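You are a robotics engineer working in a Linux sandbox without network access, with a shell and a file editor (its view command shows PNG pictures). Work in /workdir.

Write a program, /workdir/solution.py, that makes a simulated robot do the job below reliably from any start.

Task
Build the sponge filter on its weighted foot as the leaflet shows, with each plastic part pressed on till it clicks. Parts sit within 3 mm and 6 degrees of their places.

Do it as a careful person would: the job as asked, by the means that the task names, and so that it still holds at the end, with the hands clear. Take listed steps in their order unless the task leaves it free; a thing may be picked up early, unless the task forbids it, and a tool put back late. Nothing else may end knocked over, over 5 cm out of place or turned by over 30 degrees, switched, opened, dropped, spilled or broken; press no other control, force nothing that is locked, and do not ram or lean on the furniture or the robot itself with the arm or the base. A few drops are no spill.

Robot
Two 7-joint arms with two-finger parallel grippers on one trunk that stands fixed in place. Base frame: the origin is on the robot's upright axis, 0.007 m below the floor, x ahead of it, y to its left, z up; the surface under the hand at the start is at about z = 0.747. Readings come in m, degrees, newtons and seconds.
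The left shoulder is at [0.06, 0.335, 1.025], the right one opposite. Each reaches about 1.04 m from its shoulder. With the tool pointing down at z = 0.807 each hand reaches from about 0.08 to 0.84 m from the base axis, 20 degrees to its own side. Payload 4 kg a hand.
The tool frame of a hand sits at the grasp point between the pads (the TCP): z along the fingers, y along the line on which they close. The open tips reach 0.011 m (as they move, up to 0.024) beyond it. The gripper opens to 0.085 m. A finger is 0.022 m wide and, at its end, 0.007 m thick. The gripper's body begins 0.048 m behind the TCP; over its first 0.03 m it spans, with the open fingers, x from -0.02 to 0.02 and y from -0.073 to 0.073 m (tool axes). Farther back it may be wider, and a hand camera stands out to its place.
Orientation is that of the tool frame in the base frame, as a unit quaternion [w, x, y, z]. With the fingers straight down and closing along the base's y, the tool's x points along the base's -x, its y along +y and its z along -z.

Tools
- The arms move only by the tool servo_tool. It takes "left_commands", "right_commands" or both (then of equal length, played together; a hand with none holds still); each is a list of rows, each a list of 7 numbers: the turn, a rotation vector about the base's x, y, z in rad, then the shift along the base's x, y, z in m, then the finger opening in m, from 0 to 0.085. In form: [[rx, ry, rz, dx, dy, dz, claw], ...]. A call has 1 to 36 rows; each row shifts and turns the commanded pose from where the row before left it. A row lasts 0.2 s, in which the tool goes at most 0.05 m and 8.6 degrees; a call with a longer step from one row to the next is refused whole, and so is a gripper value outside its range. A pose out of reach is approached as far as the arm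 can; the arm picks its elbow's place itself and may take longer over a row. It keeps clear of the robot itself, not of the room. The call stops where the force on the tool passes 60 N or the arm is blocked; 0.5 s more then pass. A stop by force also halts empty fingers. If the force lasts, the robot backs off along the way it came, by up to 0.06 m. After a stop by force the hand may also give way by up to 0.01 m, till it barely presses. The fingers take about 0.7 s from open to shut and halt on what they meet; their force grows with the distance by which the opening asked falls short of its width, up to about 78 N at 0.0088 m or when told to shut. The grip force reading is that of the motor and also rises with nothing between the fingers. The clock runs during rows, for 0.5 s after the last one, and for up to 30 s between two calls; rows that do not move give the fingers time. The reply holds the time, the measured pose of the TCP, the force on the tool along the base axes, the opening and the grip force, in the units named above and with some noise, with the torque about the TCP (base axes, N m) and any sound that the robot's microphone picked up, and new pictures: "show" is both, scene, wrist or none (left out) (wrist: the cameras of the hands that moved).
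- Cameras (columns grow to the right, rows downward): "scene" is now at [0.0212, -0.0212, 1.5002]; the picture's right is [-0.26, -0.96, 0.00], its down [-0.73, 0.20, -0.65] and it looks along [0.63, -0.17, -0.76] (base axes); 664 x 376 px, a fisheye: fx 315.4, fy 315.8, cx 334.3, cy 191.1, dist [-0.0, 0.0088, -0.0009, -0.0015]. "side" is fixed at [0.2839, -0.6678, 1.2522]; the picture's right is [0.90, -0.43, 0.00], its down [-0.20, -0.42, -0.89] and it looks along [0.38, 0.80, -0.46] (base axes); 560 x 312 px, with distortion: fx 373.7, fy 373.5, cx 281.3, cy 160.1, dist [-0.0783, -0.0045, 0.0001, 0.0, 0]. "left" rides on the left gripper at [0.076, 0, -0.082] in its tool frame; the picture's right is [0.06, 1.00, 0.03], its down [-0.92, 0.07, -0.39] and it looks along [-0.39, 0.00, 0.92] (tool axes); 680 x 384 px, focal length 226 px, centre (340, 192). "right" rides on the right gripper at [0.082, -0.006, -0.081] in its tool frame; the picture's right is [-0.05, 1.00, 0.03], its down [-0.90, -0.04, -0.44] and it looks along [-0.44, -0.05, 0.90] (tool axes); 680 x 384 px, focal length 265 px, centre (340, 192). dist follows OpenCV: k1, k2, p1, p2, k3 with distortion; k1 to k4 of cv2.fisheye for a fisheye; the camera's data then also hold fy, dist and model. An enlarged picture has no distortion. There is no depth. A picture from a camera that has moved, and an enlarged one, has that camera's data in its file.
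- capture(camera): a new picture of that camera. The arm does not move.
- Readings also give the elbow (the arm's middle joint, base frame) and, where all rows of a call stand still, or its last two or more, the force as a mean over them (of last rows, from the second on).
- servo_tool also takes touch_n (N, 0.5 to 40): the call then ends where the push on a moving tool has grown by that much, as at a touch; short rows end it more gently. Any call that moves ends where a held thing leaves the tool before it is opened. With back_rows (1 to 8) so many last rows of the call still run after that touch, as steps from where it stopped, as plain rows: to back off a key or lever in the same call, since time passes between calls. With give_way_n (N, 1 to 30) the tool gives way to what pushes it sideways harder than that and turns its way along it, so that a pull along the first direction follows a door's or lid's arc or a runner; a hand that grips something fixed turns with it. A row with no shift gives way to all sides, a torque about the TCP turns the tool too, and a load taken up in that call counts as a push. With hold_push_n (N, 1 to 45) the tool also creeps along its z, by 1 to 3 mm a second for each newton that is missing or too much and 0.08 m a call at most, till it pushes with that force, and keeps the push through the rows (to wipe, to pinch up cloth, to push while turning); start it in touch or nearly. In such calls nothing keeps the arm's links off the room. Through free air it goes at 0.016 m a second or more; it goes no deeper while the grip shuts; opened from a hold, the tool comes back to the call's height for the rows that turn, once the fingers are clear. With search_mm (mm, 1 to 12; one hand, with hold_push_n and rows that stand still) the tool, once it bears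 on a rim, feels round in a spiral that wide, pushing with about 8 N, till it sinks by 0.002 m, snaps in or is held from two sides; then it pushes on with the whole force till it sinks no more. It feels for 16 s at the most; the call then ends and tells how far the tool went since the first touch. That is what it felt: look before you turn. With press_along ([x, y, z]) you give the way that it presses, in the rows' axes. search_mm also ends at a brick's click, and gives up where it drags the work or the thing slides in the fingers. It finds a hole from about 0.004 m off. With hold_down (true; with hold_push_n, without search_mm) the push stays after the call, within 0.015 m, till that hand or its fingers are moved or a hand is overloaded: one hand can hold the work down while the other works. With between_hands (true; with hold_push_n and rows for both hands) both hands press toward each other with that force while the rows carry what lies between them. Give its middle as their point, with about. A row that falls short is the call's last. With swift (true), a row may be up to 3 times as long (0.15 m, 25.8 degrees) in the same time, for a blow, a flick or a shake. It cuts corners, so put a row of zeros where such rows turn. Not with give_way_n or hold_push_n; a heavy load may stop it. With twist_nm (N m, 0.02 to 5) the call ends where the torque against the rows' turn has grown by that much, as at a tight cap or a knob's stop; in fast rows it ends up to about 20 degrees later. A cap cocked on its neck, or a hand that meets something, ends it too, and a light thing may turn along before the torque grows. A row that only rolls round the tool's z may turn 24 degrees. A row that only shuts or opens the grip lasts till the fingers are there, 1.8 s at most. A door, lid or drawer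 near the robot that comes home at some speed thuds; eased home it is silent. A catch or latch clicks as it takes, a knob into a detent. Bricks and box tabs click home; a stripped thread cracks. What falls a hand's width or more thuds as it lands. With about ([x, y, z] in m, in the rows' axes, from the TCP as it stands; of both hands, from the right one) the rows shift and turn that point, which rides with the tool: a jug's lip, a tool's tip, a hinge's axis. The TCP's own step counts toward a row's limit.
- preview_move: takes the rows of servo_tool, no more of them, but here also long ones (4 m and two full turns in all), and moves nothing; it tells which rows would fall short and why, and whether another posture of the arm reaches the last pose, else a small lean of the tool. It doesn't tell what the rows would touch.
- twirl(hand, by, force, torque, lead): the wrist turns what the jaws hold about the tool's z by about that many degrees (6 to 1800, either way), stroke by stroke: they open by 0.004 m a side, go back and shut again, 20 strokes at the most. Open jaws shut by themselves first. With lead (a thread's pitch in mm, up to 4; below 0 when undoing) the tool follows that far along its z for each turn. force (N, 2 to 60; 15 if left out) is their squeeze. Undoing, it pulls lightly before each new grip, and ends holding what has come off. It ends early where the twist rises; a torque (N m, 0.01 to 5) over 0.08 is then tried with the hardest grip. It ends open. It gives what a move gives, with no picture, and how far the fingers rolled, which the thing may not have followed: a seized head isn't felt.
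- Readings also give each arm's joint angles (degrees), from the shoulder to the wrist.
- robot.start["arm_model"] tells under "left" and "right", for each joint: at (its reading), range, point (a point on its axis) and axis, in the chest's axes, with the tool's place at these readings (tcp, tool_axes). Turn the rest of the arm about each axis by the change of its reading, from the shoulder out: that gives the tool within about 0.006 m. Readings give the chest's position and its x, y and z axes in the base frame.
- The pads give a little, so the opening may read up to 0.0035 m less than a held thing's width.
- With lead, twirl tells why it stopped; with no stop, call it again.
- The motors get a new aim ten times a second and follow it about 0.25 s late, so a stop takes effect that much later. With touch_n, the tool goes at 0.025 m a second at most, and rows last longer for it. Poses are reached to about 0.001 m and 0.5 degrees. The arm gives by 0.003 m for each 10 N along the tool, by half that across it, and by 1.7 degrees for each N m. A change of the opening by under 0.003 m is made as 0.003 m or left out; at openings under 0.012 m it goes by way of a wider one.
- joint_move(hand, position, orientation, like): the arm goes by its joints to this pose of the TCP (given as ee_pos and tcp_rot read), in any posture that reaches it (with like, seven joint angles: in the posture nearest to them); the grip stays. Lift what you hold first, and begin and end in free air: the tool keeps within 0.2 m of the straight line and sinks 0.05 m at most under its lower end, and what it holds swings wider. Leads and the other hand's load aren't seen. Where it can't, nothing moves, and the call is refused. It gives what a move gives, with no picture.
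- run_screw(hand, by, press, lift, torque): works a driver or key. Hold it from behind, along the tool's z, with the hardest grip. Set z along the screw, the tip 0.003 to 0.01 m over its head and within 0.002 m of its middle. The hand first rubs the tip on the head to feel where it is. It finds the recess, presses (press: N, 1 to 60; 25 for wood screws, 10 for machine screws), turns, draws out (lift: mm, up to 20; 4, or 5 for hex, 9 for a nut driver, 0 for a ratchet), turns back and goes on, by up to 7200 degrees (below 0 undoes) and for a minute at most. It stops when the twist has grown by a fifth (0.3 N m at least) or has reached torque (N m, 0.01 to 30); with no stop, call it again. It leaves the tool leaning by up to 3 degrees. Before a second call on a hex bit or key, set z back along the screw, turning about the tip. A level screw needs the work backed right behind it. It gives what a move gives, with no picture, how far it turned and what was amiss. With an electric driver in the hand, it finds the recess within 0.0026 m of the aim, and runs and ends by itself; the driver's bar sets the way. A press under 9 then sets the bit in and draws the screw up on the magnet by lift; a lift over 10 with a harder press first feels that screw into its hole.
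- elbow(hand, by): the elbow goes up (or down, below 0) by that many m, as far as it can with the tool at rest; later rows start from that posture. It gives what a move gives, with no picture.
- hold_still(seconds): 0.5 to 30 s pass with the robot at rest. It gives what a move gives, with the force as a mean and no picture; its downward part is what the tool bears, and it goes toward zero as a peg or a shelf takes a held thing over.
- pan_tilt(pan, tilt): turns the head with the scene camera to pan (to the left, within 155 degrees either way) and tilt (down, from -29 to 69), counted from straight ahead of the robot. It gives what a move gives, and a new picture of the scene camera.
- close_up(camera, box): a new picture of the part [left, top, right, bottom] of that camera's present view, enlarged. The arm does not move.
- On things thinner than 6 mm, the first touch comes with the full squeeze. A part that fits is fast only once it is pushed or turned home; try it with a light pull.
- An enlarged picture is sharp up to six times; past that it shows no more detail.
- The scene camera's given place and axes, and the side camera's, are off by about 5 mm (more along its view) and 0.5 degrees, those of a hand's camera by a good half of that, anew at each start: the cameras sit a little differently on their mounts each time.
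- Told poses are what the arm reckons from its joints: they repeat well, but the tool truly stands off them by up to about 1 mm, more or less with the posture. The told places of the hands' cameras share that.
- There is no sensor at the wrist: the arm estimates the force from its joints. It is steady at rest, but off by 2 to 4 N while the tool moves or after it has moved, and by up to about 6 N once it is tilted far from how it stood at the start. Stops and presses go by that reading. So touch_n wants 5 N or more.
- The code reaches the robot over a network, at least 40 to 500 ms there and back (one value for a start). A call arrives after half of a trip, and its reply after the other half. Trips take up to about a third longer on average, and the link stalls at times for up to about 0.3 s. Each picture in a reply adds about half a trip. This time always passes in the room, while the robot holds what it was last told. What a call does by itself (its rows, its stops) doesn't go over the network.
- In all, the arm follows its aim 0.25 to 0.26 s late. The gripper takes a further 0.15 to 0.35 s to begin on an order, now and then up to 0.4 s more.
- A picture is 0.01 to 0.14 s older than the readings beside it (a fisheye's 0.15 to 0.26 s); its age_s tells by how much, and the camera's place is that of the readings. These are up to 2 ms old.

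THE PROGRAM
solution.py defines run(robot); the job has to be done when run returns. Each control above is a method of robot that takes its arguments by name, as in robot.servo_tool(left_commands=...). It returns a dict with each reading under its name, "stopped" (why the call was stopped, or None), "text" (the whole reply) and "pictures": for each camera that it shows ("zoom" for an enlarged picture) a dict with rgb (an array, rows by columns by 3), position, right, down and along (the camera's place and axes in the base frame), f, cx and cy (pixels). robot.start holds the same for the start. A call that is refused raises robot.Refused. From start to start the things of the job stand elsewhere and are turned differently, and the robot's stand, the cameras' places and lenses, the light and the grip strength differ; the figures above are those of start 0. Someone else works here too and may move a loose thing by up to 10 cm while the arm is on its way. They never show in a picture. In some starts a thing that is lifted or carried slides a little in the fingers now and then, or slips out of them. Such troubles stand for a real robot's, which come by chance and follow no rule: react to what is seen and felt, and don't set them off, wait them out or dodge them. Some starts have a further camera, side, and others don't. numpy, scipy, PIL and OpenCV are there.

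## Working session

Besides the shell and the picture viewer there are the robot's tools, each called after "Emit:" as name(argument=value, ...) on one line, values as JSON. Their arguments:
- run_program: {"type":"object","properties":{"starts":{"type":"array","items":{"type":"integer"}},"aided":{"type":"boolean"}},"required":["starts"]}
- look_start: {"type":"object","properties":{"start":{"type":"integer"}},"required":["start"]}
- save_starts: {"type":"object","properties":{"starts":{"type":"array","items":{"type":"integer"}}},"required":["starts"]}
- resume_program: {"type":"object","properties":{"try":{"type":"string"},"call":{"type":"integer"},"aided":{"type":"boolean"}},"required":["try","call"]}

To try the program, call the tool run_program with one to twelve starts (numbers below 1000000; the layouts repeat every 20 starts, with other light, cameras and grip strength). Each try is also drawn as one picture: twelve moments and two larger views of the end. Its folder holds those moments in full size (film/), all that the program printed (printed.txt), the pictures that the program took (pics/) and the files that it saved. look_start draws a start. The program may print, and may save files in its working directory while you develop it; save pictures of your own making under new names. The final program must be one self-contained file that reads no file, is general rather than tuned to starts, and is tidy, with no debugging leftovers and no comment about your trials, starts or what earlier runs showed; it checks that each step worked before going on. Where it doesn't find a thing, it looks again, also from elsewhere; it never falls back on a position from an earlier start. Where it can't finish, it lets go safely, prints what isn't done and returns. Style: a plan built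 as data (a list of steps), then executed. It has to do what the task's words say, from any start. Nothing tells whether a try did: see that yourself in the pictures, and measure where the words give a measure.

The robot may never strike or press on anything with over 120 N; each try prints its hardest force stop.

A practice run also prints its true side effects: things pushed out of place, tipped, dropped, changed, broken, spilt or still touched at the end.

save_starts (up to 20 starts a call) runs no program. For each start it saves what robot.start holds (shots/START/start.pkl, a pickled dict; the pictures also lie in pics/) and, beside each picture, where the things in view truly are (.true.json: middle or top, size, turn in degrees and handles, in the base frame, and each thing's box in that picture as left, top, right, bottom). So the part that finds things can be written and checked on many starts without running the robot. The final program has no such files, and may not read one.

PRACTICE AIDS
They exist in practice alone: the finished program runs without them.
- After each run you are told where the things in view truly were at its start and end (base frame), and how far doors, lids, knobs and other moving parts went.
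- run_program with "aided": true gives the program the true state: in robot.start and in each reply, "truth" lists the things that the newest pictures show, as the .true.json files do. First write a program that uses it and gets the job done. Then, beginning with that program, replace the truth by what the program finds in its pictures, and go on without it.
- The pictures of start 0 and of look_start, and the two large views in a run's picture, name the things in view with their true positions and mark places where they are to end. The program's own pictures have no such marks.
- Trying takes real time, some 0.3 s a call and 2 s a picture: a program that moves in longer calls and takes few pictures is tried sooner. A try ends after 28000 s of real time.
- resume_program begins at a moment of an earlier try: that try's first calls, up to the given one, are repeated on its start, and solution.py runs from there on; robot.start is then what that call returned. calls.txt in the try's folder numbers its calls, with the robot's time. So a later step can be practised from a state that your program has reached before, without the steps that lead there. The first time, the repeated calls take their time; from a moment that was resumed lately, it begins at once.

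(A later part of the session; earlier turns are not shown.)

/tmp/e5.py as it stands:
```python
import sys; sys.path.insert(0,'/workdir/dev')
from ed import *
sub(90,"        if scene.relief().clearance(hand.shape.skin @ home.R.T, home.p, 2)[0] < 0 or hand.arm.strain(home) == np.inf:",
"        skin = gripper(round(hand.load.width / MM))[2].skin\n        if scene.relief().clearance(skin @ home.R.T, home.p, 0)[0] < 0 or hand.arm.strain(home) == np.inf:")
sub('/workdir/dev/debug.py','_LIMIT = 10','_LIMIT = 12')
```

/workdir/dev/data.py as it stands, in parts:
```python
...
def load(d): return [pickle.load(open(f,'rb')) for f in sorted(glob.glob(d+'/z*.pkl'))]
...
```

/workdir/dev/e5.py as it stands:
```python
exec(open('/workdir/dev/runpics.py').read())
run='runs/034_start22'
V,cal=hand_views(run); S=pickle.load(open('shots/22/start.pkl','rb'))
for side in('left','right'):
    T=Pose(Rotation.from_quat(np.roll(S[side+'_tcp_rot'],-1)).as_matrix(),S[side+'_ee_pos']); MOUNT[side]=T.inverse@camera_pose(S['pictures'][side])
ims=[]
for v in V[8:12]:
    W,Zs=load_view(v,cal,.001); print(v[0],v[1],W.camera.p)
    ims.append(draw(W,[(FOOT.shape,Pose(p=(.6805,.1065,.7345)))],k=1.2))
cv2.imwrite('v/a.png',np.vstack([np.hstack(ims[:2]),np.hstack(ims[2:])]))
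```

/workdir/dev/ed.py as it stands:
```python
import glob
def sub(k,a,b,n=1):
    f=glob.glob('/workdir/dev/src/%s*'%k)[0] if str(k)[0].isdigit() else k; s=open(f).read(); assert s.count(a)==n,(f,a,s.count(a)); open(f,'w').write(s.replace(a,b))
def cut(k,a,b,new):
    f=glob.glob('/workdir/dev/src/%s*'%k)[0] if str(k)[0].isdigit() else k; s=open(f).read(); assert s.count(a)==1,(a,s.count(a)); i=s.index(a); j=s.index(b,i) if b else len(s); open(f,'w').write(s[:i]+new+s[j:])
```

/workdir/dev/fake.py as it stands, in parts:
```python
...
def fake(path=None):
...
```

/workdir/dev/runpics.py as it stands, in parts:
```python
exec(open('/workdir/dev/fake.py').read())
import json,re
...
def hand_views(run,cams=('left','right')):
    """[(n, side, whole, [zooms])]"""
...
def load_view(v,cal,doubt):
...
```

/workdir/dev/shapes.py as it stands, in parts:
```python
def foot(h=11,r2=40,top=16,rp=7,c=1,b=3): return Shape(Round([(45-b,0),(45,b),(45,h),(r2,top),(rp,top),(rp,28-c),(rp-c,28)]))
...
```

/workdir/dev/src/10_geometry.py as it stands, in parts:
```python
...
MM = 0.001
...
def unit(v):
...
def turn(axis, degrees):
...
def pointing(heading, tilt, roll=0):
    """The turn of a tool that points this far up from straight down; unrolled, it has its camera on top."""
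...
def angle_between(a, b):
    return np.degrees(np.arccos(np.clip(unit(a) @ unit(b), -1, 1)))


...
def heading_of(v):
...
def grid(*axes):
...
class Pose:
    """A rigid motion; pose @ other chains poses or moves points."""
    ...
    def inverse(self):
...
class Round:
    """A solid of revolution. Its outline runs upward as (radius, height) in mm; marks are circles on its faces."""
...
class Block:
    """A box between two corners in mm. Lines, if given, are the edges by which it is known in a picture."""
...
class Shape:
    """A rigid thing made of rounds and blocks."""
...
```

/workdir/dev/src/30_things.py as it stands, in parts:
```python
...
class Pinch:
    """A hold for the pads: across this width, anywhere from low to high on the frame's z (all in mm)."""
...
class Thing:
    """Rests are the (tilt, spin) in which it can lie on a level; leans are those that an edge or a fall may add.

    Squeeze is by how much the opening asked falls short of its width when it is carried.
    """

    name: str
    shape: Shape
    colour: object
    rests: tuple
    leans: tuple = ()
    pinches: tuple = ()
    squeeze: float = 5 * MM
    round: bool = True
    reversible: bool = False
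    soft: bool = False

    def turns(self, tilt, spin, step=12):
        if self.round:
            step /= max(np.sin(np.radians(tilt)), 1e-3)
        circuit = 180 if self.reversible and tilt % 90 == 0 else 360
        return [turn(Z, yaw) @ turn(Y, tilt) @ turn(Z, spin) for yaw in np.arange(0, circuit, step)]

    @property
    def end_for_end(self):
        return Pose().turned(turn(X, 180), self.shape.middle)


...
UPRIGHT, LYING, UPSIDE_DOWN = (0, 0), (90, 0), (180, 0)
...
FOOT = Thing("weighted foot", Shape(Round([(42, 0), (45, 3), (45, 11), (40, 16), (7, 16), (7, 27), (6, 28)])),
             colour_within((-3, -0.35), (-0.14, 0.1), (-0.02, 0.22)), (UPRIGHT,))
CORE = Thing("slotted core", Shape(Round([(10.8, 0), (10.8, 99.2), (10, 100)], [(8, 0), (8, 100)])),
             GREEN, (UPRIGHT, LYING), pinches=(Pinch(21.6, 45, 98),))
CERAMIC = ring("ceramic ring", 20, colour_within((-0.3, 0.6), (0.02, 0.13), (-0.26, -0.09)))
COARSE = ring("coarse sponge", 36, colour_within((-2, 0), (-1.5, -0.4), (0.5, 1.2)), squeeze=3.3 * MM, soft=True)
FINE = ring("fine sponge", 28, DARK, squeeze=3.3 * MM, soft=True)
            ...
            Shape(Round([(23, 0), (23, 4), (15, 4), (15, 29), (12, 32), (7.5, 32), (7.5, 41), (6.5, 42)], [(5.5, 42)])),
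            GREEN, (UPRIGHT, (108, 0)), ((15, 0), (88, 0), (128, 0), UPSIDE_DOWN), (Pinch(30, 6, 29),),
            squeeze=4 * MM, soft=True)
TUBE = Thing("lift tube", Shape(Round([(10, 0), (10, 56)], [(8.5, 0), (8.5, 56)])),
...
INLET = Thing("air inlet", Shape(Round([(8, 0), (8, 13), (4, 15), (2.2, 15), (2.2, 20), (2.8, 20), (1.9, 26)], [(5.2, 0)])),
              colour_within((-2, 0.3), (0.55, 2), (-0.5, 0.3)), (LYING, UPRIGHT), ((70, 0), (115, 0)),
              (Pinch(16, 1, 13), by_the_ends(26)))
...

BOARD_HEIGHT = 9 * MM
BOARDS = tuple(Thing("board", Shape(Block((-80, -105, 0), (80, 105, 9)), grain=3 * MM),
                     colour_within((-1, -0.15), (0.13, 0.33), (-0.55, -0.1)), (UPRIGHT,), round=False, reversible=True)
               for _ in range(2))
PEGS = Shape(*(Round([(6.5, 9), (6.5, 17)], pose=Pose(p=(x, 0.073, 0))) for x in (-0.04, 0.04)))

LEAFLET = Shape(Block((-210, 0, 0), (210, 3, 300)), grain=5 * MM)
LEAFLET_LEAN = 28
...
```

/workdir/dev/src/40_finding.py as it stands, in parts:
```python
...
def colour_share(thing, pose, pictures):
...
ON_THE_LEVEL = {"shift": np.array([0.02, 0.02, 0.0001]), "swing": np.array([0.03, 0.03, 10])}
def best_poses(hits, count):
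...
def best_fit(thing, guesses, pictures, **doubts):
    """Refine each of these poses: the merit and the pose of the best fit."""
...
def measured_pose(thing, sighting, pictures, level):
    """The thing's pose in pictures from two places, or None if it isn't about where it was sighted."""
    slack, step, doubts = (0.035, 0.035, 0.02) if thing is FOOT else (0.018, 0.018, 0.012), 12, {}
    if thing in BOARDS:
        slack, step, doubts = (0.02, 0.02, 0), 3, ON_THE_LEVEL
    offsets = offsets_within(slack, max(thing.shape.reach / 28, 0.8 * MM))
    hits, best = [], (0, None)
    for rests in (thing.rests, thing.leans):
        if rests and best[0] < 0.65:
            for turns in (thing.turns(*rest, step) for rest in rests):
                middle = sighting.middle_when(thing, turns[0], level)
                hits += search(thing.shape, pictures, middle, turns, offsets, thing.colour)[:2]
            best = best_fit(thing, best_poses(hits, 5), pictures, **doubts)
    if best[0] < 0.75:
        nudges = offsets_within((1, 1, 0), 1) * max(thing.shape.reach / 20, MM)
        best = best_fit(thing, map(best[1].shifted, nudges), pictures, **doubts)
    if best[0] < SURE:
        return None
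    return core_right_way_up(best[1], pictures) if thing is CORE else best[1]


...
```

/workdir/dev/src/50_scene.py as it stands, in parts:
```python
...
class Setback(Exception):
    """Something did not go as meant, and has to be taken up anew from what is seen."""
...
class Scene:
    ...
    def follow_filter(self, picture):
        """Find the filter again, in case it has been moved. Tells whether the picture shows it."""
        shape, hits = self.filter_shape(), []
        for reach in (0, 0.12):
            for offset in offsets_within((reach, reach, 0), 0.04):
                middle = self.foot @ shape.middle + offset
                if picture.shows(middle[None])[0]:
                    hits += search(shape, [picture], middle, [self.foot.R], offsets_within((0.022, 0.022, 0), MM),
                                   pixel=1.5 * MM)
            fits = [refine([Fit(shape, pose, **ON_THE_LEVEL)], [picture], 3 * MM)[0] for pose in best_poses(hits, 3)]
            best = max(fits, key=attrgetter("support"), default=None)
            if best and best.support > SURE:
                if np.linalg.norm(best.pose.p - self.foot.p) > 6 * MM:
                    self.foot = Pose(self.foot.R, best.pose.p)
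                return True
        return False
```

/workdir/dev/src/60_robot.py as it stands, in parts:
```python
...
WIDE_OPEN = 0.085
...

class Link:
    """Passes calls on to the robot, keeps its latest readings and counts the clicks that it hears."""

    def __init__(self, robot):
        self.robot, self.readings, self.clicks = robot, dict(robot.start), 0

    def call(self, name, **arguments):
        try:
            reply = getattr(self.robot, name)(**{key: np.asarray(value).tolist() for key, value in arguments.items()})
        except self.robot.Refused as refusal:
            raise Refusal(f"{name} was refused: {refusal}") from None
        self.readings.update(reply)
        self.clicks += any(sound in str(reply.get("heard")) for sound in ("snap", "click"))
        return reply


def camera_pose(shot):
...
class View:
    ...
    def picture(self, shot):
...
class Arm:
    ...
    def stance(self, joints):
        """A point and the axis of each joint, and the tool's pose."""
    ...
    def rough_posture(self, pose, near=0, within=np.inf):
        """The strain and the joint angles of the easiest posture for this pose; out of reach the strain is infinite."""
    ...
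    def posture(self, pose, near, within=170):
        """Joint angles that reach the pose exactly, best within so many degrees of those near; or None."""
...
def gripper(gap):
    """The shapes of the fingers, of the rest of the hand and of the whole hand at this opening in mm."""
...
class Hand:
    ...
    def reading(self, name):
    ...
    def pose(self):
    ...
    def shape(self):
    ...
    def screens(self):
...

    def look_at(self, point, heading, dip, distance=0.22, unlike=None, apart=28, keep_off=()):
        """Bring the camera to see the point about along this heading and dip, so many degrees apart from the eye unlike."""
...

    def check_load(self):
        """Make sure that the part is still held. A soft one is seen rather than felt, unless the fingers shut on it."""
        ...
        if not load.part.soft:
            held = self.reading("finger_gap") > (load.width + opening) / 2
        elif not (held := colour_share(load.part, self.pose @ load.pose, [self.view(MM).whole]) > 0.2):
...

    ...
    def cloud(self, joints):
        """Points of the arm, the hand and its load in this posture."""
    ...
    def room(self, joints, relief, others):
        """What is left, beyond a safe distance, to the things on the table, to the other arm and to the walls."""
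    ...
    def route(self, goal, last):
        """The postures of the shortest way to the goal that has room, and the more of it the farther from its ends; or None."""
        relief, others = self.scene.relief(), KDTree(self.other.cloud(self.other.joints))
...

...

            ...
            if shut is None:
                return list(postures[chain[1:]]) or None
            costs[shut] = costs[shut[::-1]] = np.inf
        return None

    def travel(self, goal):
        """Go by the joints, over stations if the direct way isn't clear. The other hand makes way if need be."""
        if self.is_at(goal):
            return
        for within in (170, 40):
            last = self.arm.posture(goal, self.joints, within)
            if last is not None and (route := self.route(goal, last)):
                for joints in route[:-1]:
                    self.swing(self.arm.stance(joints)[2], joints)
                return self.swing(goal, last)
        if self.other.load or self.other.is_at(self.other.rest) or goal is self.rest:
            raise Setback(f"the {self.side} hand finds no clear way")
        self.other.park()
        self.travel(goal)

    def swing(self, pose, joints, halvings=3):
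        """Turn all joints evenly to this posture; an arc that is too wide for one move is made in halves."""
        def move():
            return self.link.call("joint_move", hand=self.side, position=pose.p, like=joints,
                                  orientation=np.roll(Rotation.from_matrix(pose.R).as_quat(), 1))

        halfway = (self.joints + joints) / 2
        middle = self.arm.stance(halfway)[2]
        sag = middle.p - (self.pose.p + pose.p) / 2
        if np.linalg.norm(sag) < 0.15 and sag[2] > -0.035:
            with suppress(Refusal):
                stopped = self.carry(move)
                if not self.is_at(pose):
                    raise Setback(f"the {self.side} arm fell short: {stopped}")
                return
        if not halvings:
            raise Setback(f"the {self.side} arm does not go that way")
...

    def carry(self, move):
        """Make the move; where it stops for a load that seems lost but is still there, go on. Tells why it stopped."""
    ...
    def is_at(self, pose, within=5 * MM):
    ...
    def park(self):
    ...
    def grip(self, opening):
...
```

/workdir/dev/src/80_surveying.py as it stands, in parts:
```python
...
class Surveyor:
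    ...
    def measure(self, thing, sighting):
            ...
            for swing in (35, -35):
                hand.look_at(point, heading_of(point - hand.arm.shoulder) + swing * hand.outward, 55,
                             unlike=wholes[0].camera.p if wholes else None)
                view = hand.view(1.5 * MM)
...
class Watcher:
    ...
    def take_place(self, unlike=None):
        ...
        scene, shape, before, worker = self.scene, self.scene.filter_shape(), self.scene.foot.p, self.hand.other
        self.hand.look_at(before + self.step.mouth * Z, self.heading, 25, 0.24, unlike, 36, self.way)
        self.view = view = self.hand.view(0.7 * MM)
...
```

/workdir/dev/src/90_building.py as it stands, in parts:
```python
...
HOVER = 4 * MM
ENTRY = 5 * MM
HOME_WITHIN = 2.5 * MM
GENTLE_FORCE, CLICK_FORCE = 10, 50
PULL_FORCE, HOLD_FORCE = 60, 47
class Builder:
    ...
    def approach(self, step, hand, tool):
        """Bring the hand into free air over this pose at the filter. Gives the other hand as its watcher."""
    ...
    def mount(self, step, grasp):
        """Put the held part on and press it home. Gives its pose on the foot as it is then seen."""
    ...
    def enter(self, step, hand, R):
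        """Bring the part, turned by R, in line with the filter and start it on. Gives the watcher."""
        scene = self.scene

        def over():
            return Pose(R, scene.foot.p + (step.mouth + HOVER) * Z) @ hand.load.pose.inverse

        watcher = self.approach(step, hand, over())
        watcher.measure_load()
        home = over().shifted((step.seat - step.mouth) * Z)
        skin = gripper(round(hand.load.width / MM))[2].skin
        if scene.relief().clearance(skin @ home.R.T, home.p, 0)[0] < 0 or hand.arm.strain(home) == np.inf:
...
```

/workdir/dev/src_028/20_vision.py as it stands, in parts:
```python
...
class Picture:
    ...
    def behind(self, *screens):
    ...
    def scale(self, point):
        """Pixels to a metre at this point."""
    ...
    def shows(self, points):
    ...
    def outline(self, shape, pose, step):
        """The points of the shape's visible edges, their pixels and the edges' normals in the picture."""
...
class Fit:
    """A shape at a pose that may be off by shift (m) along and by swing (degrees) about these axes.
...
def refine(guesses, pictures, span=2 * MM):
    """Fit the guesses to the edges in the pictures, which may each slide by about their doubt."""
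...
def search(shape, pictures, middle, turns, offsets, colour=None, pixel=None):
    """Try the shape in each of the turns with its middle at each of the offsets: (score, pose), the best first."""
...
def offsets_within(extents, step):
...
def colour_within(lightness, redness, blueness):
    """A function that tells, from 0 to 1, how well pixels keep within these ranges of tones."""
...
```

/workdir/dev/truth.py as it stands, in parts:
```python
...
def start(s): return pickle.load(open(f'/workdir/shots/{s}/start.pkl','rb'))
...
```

View /workdir/v/a.png

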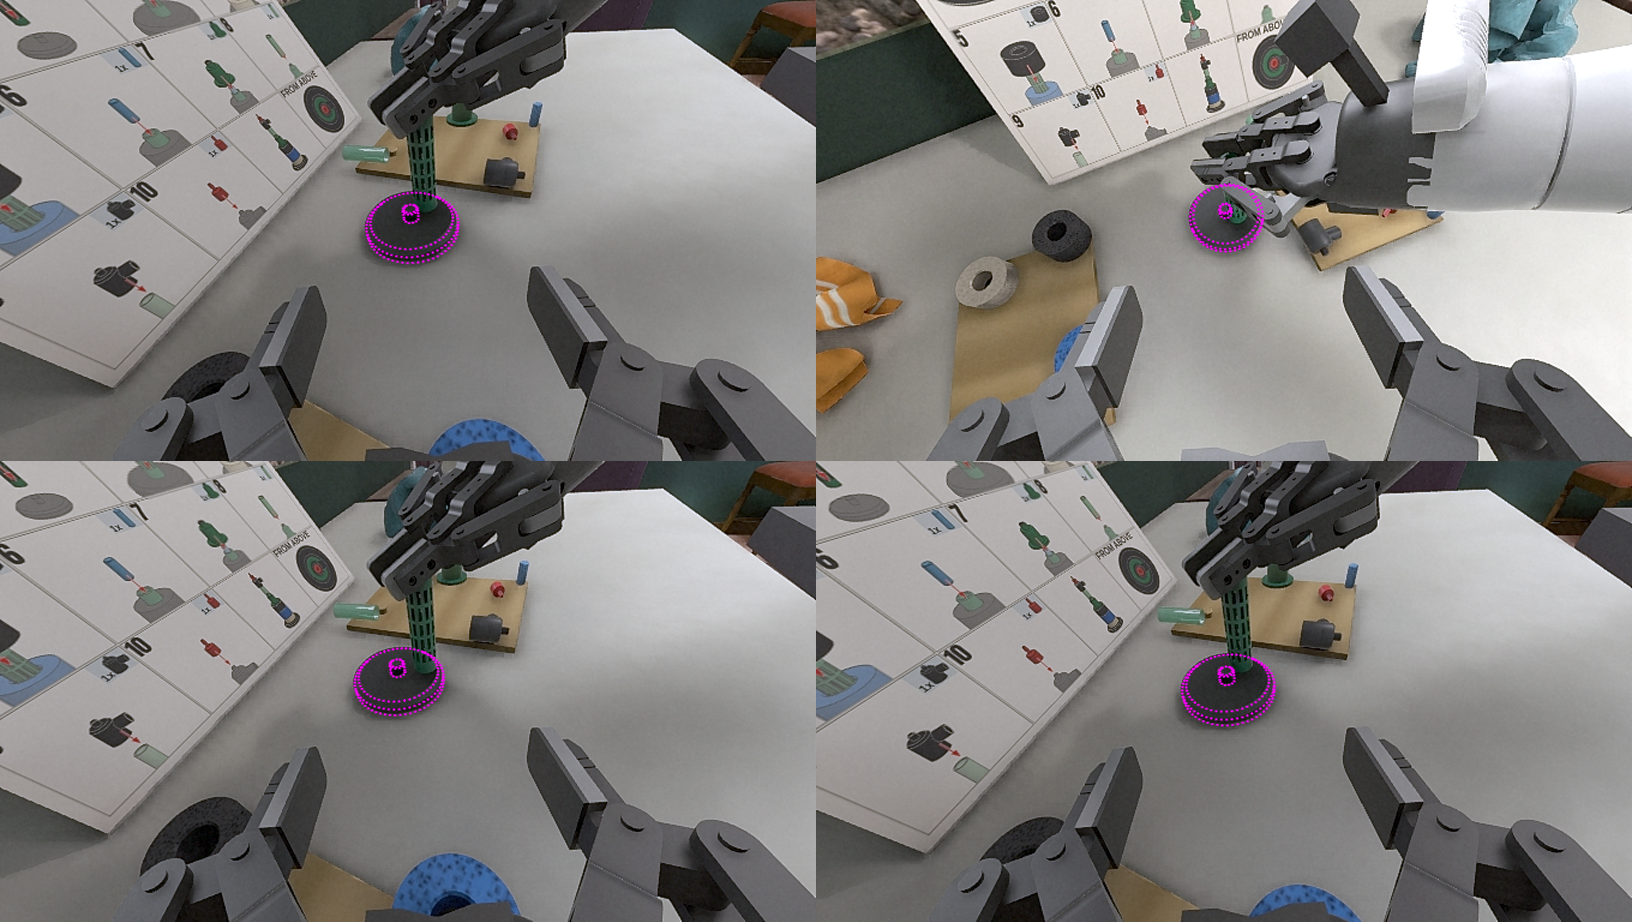

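```bash
cd /workdir && cat >> dev/e5.py <<'E'
r,b,part=fake(run+'/d006_scene.pkl'); L,R=b.hands; sc=b.scene
np.set_printoptions(precision=2)
T=R.arm.stance(np.array([25,54,-6,100,20,-39,-4.]))[2]; T=Pose(T.R,(.674,.102,.860))
held=Pose(p=T@np.array([-51.7,0,33.9])*1 if 0 else T@(np.array([-51.7,0,33.9])*MM))
for v in V[8:10]:
    W,_=load_view(v,cal,.001); P=W.behind((gripper(22)[2],T),(CORE.shape,held)); shape=FOOT.shape
    for off in offsets_within((.04,.04,0),.04):
        h=search(shape,[P],sc.foot@shape.middle+off,[np.eye(3)],offsets_within((.022,.022,0),MM),pixel=1.5*MM)[0]
        f=refine([Fit(shape,h[1],**ON_THE_LEVEL)],[P],3*MM)[0]
        if f.support>.25 or not off.any(): print(v[0],off,'%.2f'%h[0],h[1].p/MM,'%.2f'%f.support,f.pose.p/MM,len(P.outline(shape,f.pose,.002)[0]),P.scale(sc.foot.p))
E
OMP_NUM_THREADS=1 python3 dev/e5.py | tail -n +5; for s in 25 37 40; do dev/L 034_start$s ' jm | pr | follow True| map | pegs | measured |calib|again 0.[5-9]|refused' | grep -E -B3 -A2 "SETBACK|force on" | cut -c1-165; echo; done
```

```text
077 [-0.04 -0.04  0.  ] 0.18 [628.84  46.83 736.57] 0.33 [629.1   48.41 736.57] 396 832.8728552027962
077 [-0.04  0.    0.  ] 0.20 [662.18  99.49 736.57] 0.36 [662.9   98.48 736.57] 385 832.8728552027962
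077 [-0.04  0.04  0.  ] 0.13 [662.18 126.49 736.57] 0.30 [664.49 125.19 736.57] 392 832.8728552027962
077 [ 0.   -0.04  0.  ] 0.19 [687.18  90.49 736.57] 0.36 [687.34  89.94 736.57] 372 832.8728552027962
077 [0. 0. 0.] 0.55 [682.29 106.83 736.57] 0.80 [682.   106.66 736.57] 385 832.8728552027962
077 [0.   0.04 0.  ] 0.33 [674.68 126.49 736.57] 0.37 [674.51 127.63 736.57] 391 832.8728552027962
077 [ 0.04 -0.04  0.  ] 0.16 [741.8   50.37 736.57] 0.27 [742.72  49.16 736.57] 335 832.8728552027962
083 [-0.04 -0.04  0.  ] 0.16 [662.18  60.49 736.57] 0.26 [663.58  58.86 736.57] 89 659.2094773113022
083 [-0.04  0.    0.  ] 0.29 [662.18 113.49 736.57] 0.50 [664.32 115.2  736.57] 295 659.2094773113022
083 [-0.04  0.04  0.  ] 0.20 [662.18 126.49 736.57] 0.27 [664.   124.26 736.57] 333 659.2094773113022
083 [0. 0. 0.] 0.63 [680.18 108.49 736.57] 0.81 [681.09 107.94 736.57] 240 659.2094773113022
083 [0.   0.04 0.  ] 0.26 [672.18 126.49 736.57] 0.31 [672.96 126.4  736.57] 322 659.2094773113022
083 [0.04 0.   0.  ] 0.15 [698.18 113.49 736.57] 0.27 [698.74 113.5  736.57] 238 659.2094773113022
1103.5 INSPECT 0.66 sup [64. 69.] d [-0.3 0.2 -0.5] [0.2 0.2 0.4] rel [-0. -0. 133.1] TRUE[0. 0. 133.] 180  views -62/29 -23/19 d066
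1103.5 ===== outlet spout
1148.1 GRASP outlet spout right cost 2.2 w 42/56 in tool [-24. -7.3 12.9] pick tilt 3 roll -3 place tilt 90 hd 50 0.2s 70
1173.8 ! servo_tool stopped in row 9 (right hand): the force on the tool changed heard None
1175.3 ! servo_tool stopped in row 2 (right hand): the force on the tool changed heard None
1175.3 SETBACK something is in the way to the outlet spout
1207.0 GRASP outlet spout right cost 5.5 w 42/56 in tool [-23.6 -7.3 12.7] pick tilt 13 roll -8 place tilt 100 hd 50 0.2s 75
1228.0 again 0.48 [0. -0.2 0.2] err[3.9 -6. 1.4] tilt 89.9/90 d076
1238.5 check gap 36.5 of 41.6 asked 36.6 F 0
1238.5 SETBACK the outlet spout is not in the fingers
1270.4 GRASP outlet spout right cost 9.0 w 27/41 in tool [2.9 0. 15.7] pick tilt 15 roll -5 place tilt 75 hd 45 0.2s 81
1299.0 check gap 25.9 of 27.0 asked 22.0 F 22

 931.6 INSPECT 0.75 sup [0. 77.] d [-0.2 0.5 0.7] [-0.1 0. -0.] rel [-0.2 0.5 101.6] TRUE[0. 0. 101.] 0  views -70/26 -101/55 d056
 931.6 ===== lift tube
 972.8 GRASP lift tube right cost 13.3 w 20/34 in tool [-52.6 -0. 43.4] pick tilt 24 roll 0 place tilt 65 hd 40 0.3s 60
 977.7 SETBACK the right hand finds no clear way
1012.4 GRASP lift tube right cost 14.3 w 20/34 in tool [-52.6 -0. 43.4] pick tilt 24 roll 0 place tilt 65 hd 40 0.4s 64
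1017.1 SETBACK the right hand finds no clear way
1050.5 GRASP lift tube right cost 14.6 w 20/28 in tool [-55.6 -0. 28.7] pick tilt 17 roll 15 place tilt 83 hd 55 0.3s 68
1073.2 check gap 19.2 of 20.0 asked 15.0 F 18

 608.1 ===== air stone
 648.1 GRASP air stone left cost 4.0 w 12/26 in tool [-30.9 -0. 15.4] pick tilt 75 roll -0 place tilt 75 hd -45 6.4s 44
 690.7 check gap 11.7 of 12.0 asked 7.0 F 35
 722.5 ! joint_move stopped (right hand): the force on the tool passed its limit heard None
 728.4 held 0.54 sup [66. 79.] d [-0.5 -0.3 -0.7] [0.4 0. 0.] rel [-2. 0.9 149.5] TRUE[-2. 1. 150.] 0  views -40/69 66/25 94/55 d047
 737.1 held 0.56 sup [59. 62.] d [0. -1. -0.8] [-2.2 -1.6 0.] rel [0.4 0.4 119.9] TRUE[0. 1. 120.] 1  views -42/66 94/55 66/25 d048
```

```bash
cd /workdir && dev/L 034_start40 ' pr | map | pegs |calib| follow' | awk '$1>640 && $1<740' | cut -c1-150; dev/L 034_start25 ' pr | map |calib| follow| jm ' | awk '$1>1140 && $1<1275' | cut -c1-130 | grep -v refused; ls runs/034_start25 | grep -E "d0(6[7-9]|7)"; ls runs/034_start40 | grep -E "d04"; ls runs/034_start37 | grep -E "d05[7-9]"
```

```text
 643.4 jm right [663. -191. 878.] [13. 45. -0. 128. -1. -58. 2.] 
 648.1 jm right [525. -275. 832.] [-19. 45. 7. 130. 77. -59. -8.] 
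 648.1 measured air stone 0.80 err[0.5 0. -0.4] tilt 0.0/0 0.6s d042
 648.1 measured board 0.78 err[-0.3 -0.9 -4.9] tilt 0.0/0 1.0s d043
 648.1 measured outlet spout 0.76 err[-6.4 0.7 1.4] tilt 118.1/118 7.1s 
 648.1 measured sponge cap 0.69 err[0.9 0.1 -1.] tilt 0.4/0 1.6s 
 648.1 GRASP air stone left cost 4.0 w 12/26 in tool [-30.9 -0. 15.4] pick tilt 75 roll -0 place tilt 75 hd -45 6.4s 44
 668.9 jm right [547. -508. 950.] [-11. 16. 10. 125. 41. -3. -6.] 
 672.5 jm right [360. -440. 1050.] [-2. -13. 14. 120. 5. 52. -6.] 
 678.0 jm left [653. 144. 989.] [21. 23. 4. 111. -4. -2. 2.] 
 681.6 jm left [600. -203. 874.] [45. 58. -6. 102. -13. -57. 10.] 
 682.7 jm left [601. -197. 823.] [45. 65. -5. 101. -11. -61. 8.] 
 682.7 again 0.82 [-0.6 0.9 0.3] err[-0.1 0.9 -0.1] tilt 0.2/0 d045
 686.2 again 0.79 [0.2 -0.1 0.1] err[0.1 0.8 0.] tilt 0.2/0 d046
 690.7 check gap 11.7 of 12.0 asked 7.0 F 35
 693.7 jm left [670. -33. 953.] [21. 46. -0. 112. 27. -57. -10.] 
 695.2 jm left [694. 30. 930.] [12. 49. 0. 110. 39. -57. -14.] 
 699.7 jm right [718. -411. 1006.] [-6. 26. 7. 109. 42. -15. -11.] 
 703.8 jm right [634. -104. 875.] [-8. 65. 0. 98. 80. -82. -17.] 
 719.7 jm right [599. -62. 916.] [-10. 75. -18. 115. 59. -94. 16.] OFF 211
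 722.5 ! joint_move stopped (right hand): the force on the tool passed its limit heard None
 722.5 jm right [318. -3. 670.] [9. 78. -1. 118. -95. 62. 145.] OFF 18
 722.5 SETBACK the right arm fell short: stopped (right hand): the force on the tool passed its limit at 65 N (the readings are from after the stop); 
 725.6 jm right [575. -51. 889.] [-2. 68. -0. 76. -74. 92. 132.] 
 728.4 jm right [706. -128. 994.] [-5. 65. -5. 32. -49. 96. 102.] 
 728.4 held 0.54 sup [66. 79.] d [-0.5 -0.3 -0.7] [0.4 0. 0.] rel [-2. 0.9 149.5] TRUE[-2. 1. 150.] 0  views -40/69 66/25 94/55 d047
 737.1 jm right [634. -104. 875.] [3. 66. 16. 99. -108. 94. 160.] 
 737.1 held 0.56 sup [59. 62.] d [0. -1. -0.8] [-2.2 -1.6 0.] rel [0.4 0.4 119.9] TRUE[0. 1. 120.] 1  views -42/66 94/55 66/25 d048
1148.1 measured outlet spout 0.57 err[4. -5.9 1.3] tilt 89.8/90 8.1s d068
1148.1 measured board 0.80 err[-0.1 0. -3.8] tilt 0.0/0 0.9s d069
1148.1 pegs 1
1148.1 GRASP outlet spout right cost 2.2 w 42/56 in tool [-24. -7.3 12.9] pick tilt 3 roll -3 place tilt 90 hd 50 0.2s 70
1168.7 again 0.50 [-0.1 -0.4 0.] err[3.9 -6.3 1.3] tilt 90.2/90 d071
1173.8 ! servo_tool stopped in row 9 (right hand): the force on the tool changed heard None
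1175.3 ! servo_tool stopped in row 2 (right hand): the force on the tool changed heard None
1175.3 SETBACK something is in the way to the outlet spout
1207.0 measured outlet spout 0.57 err[3.9 -5.8 1.2] tilt 89.8/90 8.6s d073
1207.0 measured board 0.80 err[-0.1 -0.1 -3.8] tilt 0.0/0 1.0s d074
1207.0 pegs 1
1207.0 GRASP outlet spout right cost 5.5 w 42/56 in tool [-23.6 -7.3 12.7] pick tilt 13 roll -8 place tilt 100 hd 50 0.2s 75
1228.0 again 0.48 [0. -0.2 0.2] err[3.9 -6. 1.4] tilt 89.9/90 d076
1232.8 again 0.50 [0.3 0.1 -0.3] err[4.2 -6.8 1.1] tilt 90.4/90 d077
1238.5 check gap 36.5 of 41.6 asked 36.6 F 0
1238.5 SETBACK the outlet spout is not in the fingers
1270.4 measured outlet spout 0.66 err[3.5 -6.4 0.7] tilt 89.7/90 3.2s d079
1270.4 measured board 0.80 err[-0.9 -0.2 -3.8] tilt 0.0/0 0.9s d080
1270.4 pegs 1
1270.4 GRASP outlet spout right cost 9.0 w 27/41 in tool [2.9 0. 15.7] pick tilt 15 roll -5 place tilt 75 hd 45 0.2s 81
d067_map.jpg
d068_meas_outlet_spout.jpg
d069_meas_board.jpg
d070_scene.pkl
d071_again.jpg
d072_map.jpg
d073_meas_outlet_spout.jpg
d074_meas_board.jpg
d075_scene.pkl
d076_again.jpg
d077_again.jpg
d078_map.jpg
d079_meas_outlet_spout.jpg
d040_at_fine_sponge.jpg
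d041_map.jpg
d042_meas_air_stone.jpg
d043_meas_board.jpg
d044_scene.pkl
d045_again.jpg
d046_again.jpg
d047_at_air_stone.jpg
d048_at_air_stone.jpg
d049_at_air_stone.jpg
d057_map.jpg
d058_meas_lift_tube.jpg
d059_meas_board.jpg
```

```bash
cd /workdir && cat runs/028*/log.txt runs/034*/log.txt | grep -c " jm "; for d in runs/028* runs/034*; do grep " jm " $d/log.txt | sed -E 's/ +/ /g; s/\[ /[/g' | awk -v d=$(basename $d) '{if($(NF-1)=="OFF" && $NF>24) print d, "FROM", last[$3], "TO", $0; last[$3]=$0}'; done | sed 's/\.//g' | cut -c1-210; cat runs/028*/log.txt runs/034*/log.txt | grep refused | cut -c8-150 | sort | uniq -c;  python3 -c "
import pickle;S=pickle.load(open('shots/0/start.pkl','rb'));print(S['arm_model']['right']['range'])"
```

```text
5097
034_start22 FROM  4227 jm left [659 345 820] [-20 64 11 69 117 -82 -44]  TO  4326 jm left [679 111 910] [5 39 0 107 69 -34 -39] OFF 35
034_start40 FROM  7038 jm right [634 -104 875] [-8 65 0 98 80 -82 -17]  TO  7197 jm right [599 -62 916] [-10 75 -18 115 59 -94 16] OFF 211
     69 SETBACK joint_move was refused: it found no way there; nothing moved
[[-175.0, 175.0], [-126.0, 126.0], [-175.0, 175.0], [2.0, 145.0], [-175.0, 175.0], [-117.0, 117.0], [-175.0, 175.0]]
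```

```bash
cd /workdir && python3 - <<'E'
import cv2,numpy as np,glob
g=lambda p:cv2.imread(glob.glob('runs/'+p)[0])
a=g('034_start25/d068*'); b=np.hstack([cv2.resize(g('034_start25/d0%d*'%k),(680,384)) for k in(71,77)]); c=g('034_start37/d059*')
cv2.imwrite('v/a.png',cv2.resize(np.vstack([cv2.resize(x,(1360,384)) for x in(a,b,c)]),None,fx=.9,fy=.9,interpolation=cv2.INTER_AREA))
E
```

```text
(no output)
```

View /workdir/v/a.png

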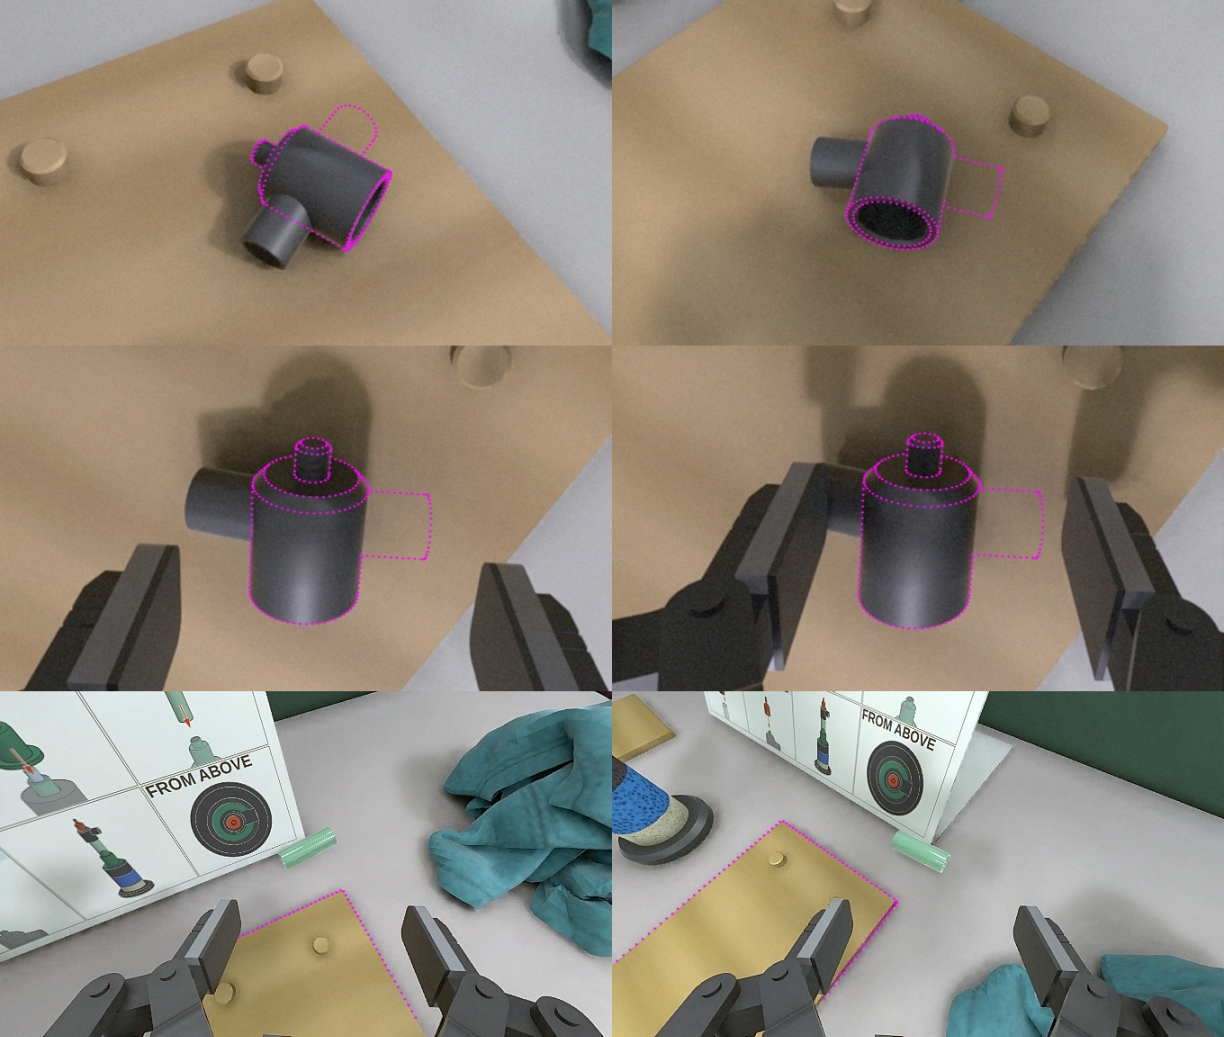

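```bash
cd /workdir && cp -r dev/src dev/src_034 && python3 - <<'E'
import sys; sys.path.insert(0,'/workdir/dev'); from ed import *
# colours, squeeze, pegs
sub(30,"colour_within((-2, 0.3), (0.55, 2), (-0.5, 0.3))","colour_within((-2, 0.3), (0.5, 2), (-1.7, 0.5))")
sub(30,"squeeze: float = 5 * MM","squeeze: float = 7 * MM")
sub(30,"squeeze=3.3 * MM","squeeze=5.5 * MM",2)
sub(30,"(Pinch(30, 6, 29),),\n            squeeze=4 * MM, soft=True)","(Pinch(30, 6, 29),), soft=True)")
cut(30,"BOARD_HEIGHT =","LEAFLET = Shape",'''BOARD_HEIGHT = 9 * MM
WOOD = colour_within((-1, -0.15), (0.13, 0.33), (-0.55, -0.1))
BOARDS = tuple(Thing("board", Shape(Block((-80, -105, 0), (80, 105, 9)), grain=3 * MM), WOOD, (UPRIGHT,),
                     round=False, reversible=True) for _ in range(2))
PEGS = Shape(*(Round([(6.5, 9), (6.5, 17)], pose=Pose(p=(x, 0.073, 0))) for x in (-0.04, 0.04)))

''')
# measured pose
sub(40,"            best = best_fit(thing, best_poses(hits, 5), pictures, **doubts)\n","            best = max(best, best_fit(thing, best_poses(hits, 5), pictures, **doubts), key=first)\n")
sub(40,"    hits, best = [], (0, None)\n","    best = -1, None\n")
sub(40,"        if rests and best[0] < 0.65:\n","        if rests and best[0] < 0.65:\n            hits = []\n")
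sub(40,"""        best = best_fit(thing, map(best[1].shifted, nudges), pictures, **doubts)
""","""        spins = [] if thing.round or thing in BOARDS else [best[1] @ Pose(turn(Z, spin)) for spin in range(20, 360, 20)]
        best = best_fit(thing, [*map(best[1].shifted, nudges), *spins], pictures, **doubts)
""")
sub(50,"if picture.shows(middle[None])[0]:","if replace(picture, screens=()).shows(middle[None])[0]:")
cut(60,"    def look_at(","    def check_load(",'''    def viewpoints(self, point, heading, dip, distance, keep_off):
        """For lines of sight to the point round this heading and dip: their cost, their direction and a tool pose with room."""
        relief, others = self.scene.relief(), KDTree(np.vstack([self.other.cloud(self.other.joints), *keep_off]))
        for swing, steeper in grid(np.arange(-70, 71, 10), np.arange(-10, 31, 10)):
            R = pointing(heading + swing, 110 - dip - steeper)
            ray = R @ unit(self.mount.z - 0.08 * self.mount.y)
            for farther in (0, 0.03, 0.06, 0.1, 0.16):
                pose = Pose(R, point - ray * (distance + farther) - R @ self.mount.p)
                strain, joints = self.arm.rough_posture(pose, self.joints, 170)
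                if strain < np.inf and all(self.room(joints, relief, others) > (0, 0.02, 0)):
                    yield (swing / 20) ** 2 + (steeper / 12) ** 2 + (farther / 0.07) ** 2 + 0.5 * strain, ray, pose
                    break

    def look_at(self, point, heading, dip, distance=0.22, apart=0, unlike=None, keep_off=()):
        """Bring the camera to see the point, best so many degrees apart from the eye unlike or else from a view to follow."""
        self.grip(WIDE_OPEN)
        if places := list(self.viewpoints(point, heading, dip, distance, keep_off)):
            costs, rays, poses = map(np.array, zip(*places))
            partners, extra = (rays, costs) if unlike is None else (unit([point - unlike]), 0)
            lack = (apart - angle_between(rays, partners)).clip(0)
            for pose in poses[np.argsort(costs + ((lack / 3) ** 2 + extra).min(1))[:9:4]]:
                with suppress(NoWay):
                    return self.travel(pose)
        raise Setback("there is no room to look from")

''')
sub(10,"unit(a) @ unit(b), -1, 1","unit(a) @ unit(b).T, -1, 1")
sub(60,'held = self.reading("finger_gap") > (load.width + opening) / 2','held = self.reading("finger_gap") > opening + 2 * MM')
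sub(60,'''class Link:''','''class NoWay(Setback):
    """An arm has no clear way to where it should go."""


class Link:''')
cut(60,"    def travel(","    def carry(",'''    def travel(self, goal):
        """Go by the joints, over stations if the direct way isn't clear. The other hand makes way if need be."""
        for within in (170, 40, 80):
            last = None if self.is_at(goal) else self.arm.posture(goal, self.joints, within)
            route = [] if last is None else self.route(goal, last)
            for joints in route:
                if not self.swing(goal if joints is route[-1] else self.arm.stance(joints)[2], joints):
                    break
        if not self.is_at(goal):
            if self.other.load or self.other.is_at(self.other.rest) or goal is self.rest:
                raise NoWay(f"the {self.side} hand finds no clear way")
            self.other.park()
            self.travel(goal)

    def swing(self, pose, joints, halvings=3):
        """Turn all joints evenly to this posture, in halves if the arc is too wide for one move. Tells whether they got there."""
        def move():
            return self.link.call("joint_move", hand=self.side, position=pose.p, like=joints,
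                                  orientation=np.roll(Rotation.from_matrix(pose.R).as_quat(), 1))

        halfway = (self.joints + joints) / 2
        middle = self.arm.stance(halfway)[2]
        sag = middle.p - (self.pose.p + pose.p) / 2
        if np.linalg.norm(sag) < 0.15 and sag[2] > -0.035:
            with suppress(Refusal):
                if stopped := self.carry(move):
                    raise Setback(f"the {self.side} arm was {stopped}")
                return abs(self.joints - joints).max() < 45
        return halvings and self.swing(middle, halfway, halvings - 1) and self.swing(pose, joints, halvings - 1)

''')
sub(60,"the farther from its ends; or None.","the farther from its ends.")
sub(60,"return list(postures[chain[1:]]) or None","return list(postures[chain[1:]])")
sub(60,"            costs[shut] = costs[shut[::-1]] = np.inf\n        return None","            costs[shut] = costs[shut[::-1]] = np.inf\n        return []")
sub(80,"""                hand.look_at(point, heading_of(point - hand.arm.shoulder) + swing * hand.outward, 55,
                             unlike=wholes[0].camera.p if wholes else None)""","""                hand.look_at(point, heading_of(point - hand.arm.shoulder) + swing * hand.outward, 55,
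                             apart=32 * len(wholes), unlike=wholes[0].camera.p if wholes else None)""")
sub(80,"25, 0.24, unlike, 36, self.way)","25, 0.24, 37, unlike, self.way)")
sub(90,"""        watcher = self.approach(step, hand, over())
""","""        watcher = self.approach(step, hand, over())
        if step.part.soft:
            hand.grip(hand.load.width - step.part.squeeze + EASING)
""")
sub(90,'''"""Bring the part, turned by R, in line with the filter and start it on. Gives the watcher."""''','''"""Bring the part, turned by R, in line with the filter and start it on. Gives the watcher.

        The grip on a soft part is eased, so that its bore is round.
        """''')
sub(90,"ENTRY = 5 * MM\n","ENTRY = 5 * MM\nEASING = 3.2 * MM\n")
E
cat > dev/e6.py <<'E'
exec(open('/workdir/dev/runpics.py').read())
def mounts(start):
    S=pickle.load(open('shots/%s/start.pkl'%start,'rb'))
    for side in('left','right'):
        T=Pose(Rotation.from_quat(np.roll(S[side+'_tcp_rot'],-1)).as_matrix(),S[side+'_ee_pos']); MOUNT[side]=T.inverse@camera_pose(S['pictures'][side])
PT=Thing('p',PEGS,WOOD,())
for run in sorted(glob.glob('runs/034_*')):
    st=run.split('start')[1]
    if not os.path.exists('shots/'+st): continue
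    mounts(st); V,cal=hand_views(run); cams=[np.array(json.load(open(v[2]+'.json'))['position']) for v in V]; al=[np.array(json.load(open(v[2]+'.json'))['along']) for v in V]
    out=[]; k0=0
    for f in sorted(glob.glob(run+'/d*_scene.pkl')):
        try: r,b,part=fake(f)
        except Exception: continue
        sc=b.scene
        if part not in sc.measured: continue
        m=sc.measured[part]@part.shape.middle
        ks=[k for k in range(k0,len(V)-1) if all(angle_between(al[j],m-cams[j])<10 and len(V[j][3])==1 and np.linalg.norm(m-cams[j])>.19 for j in(k,k+1))]
        if not ks: continue
        k0=ks[0]+2; Ws=[load_view(V[j],cal,.0015)[0].behind(*sc.screens()) for j in(ks[0],ks[0]+1)]
        for B in BOARDS:
            if B in sc.measured:
                ends=sorted((sc.measured[B]@Pose(turn(Z,a)) for a in(0,180)),key=lambda e:-e.y[0])
                fits=[refine([Fit(PEGS,e,2*MM,.5)],Ws)[0] for e in ends]
                out.append(('R' if sc.measured[B].p[1]<sc.foot.p[1] else 'L')+'/'.join('%d:%d'%(100*f.support,9.9*colour_share(PT,f.pose,Ws)) for f in fits))
    print(st,*out)
E
OMP_NUM_THREADS=1 python3 dev/e6.py
```

```text
22 R53:7/31:7 R39:7/39:7 L33:5/0:0 L14:9/16:9 L13:9/10:9 L11:9/19:9 L10:9/0:9 R34:5/38:2 R77:8/41:7 R75:8/43:6 R47:8/23:3 R52:8/32:5 R80:8/22:8
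25 R53:8/17:7 L33:6/31:8 L27:7/0:0 L23:9/22:9 R42:9/11:7 R63:9/24:7 R42:9/13:9 R60:9/10:9 R51:9/13:9 R53:9/13:9 R63:9/15:9
29 R48:5/22:5 L38:8/0:0 L30:9/34:5 L12:9/25:8 R51:8/41:1 R49:7/1:9 R40:9/0:0 R76:7/15:5 R72:8/5:9
32 R69:2/13:7 L19:8/48:0 L24:7/39:3 L8:9/29:4 R74:8/5:8 R72:8/13:8 R78:9/4:9 R74:8/2:9 R63:8/2:3
34 R65:4/0:0 L23:5/26:5 L8:9/0:0 L10:9/28:4 R56:7/6:9 R63:8/1:9 R70:8/5:9 R69:8/5:9 R67:8/5:9 R53:8/2:9
35 R57:7/22:6 L27:4/24:5 L27:3/16:8 L8:8/9:7 R74:7/15:6 R72:7/22:6 R64:7/12:8 R74:8/12:8 R61:6/13:9 R76:7/9:8
36 R62:8/0:0
37 R70:4/7:5 L32:4/43:3 L34:4/8:9 L9:9/32:4 R79:5/14:7 R69:6/7:8 R60:6/6:3 R50:7/7:2 R48:7/6:2 R76:5/13:6 L10:9/8:9 R78:5/10:7
38 R51:2/15:4 L21:4/25:6 L27:4/8:9 L27:3/4:9 R75:8/20:8 R78:5/20:4 R70:4/19:2 R79:5/28:5 R77:8/18:6
39 R59:4/7:9 R56:4/7:9 R63:4/7:9
50 R58:6/26:5 L16:9/4:8 L6:8/49:0 L8:9/26:4 R55:8/19:5 R73:8/28:6 R61:8/33:3 R75:7/32:6 R69:8/29:6
```

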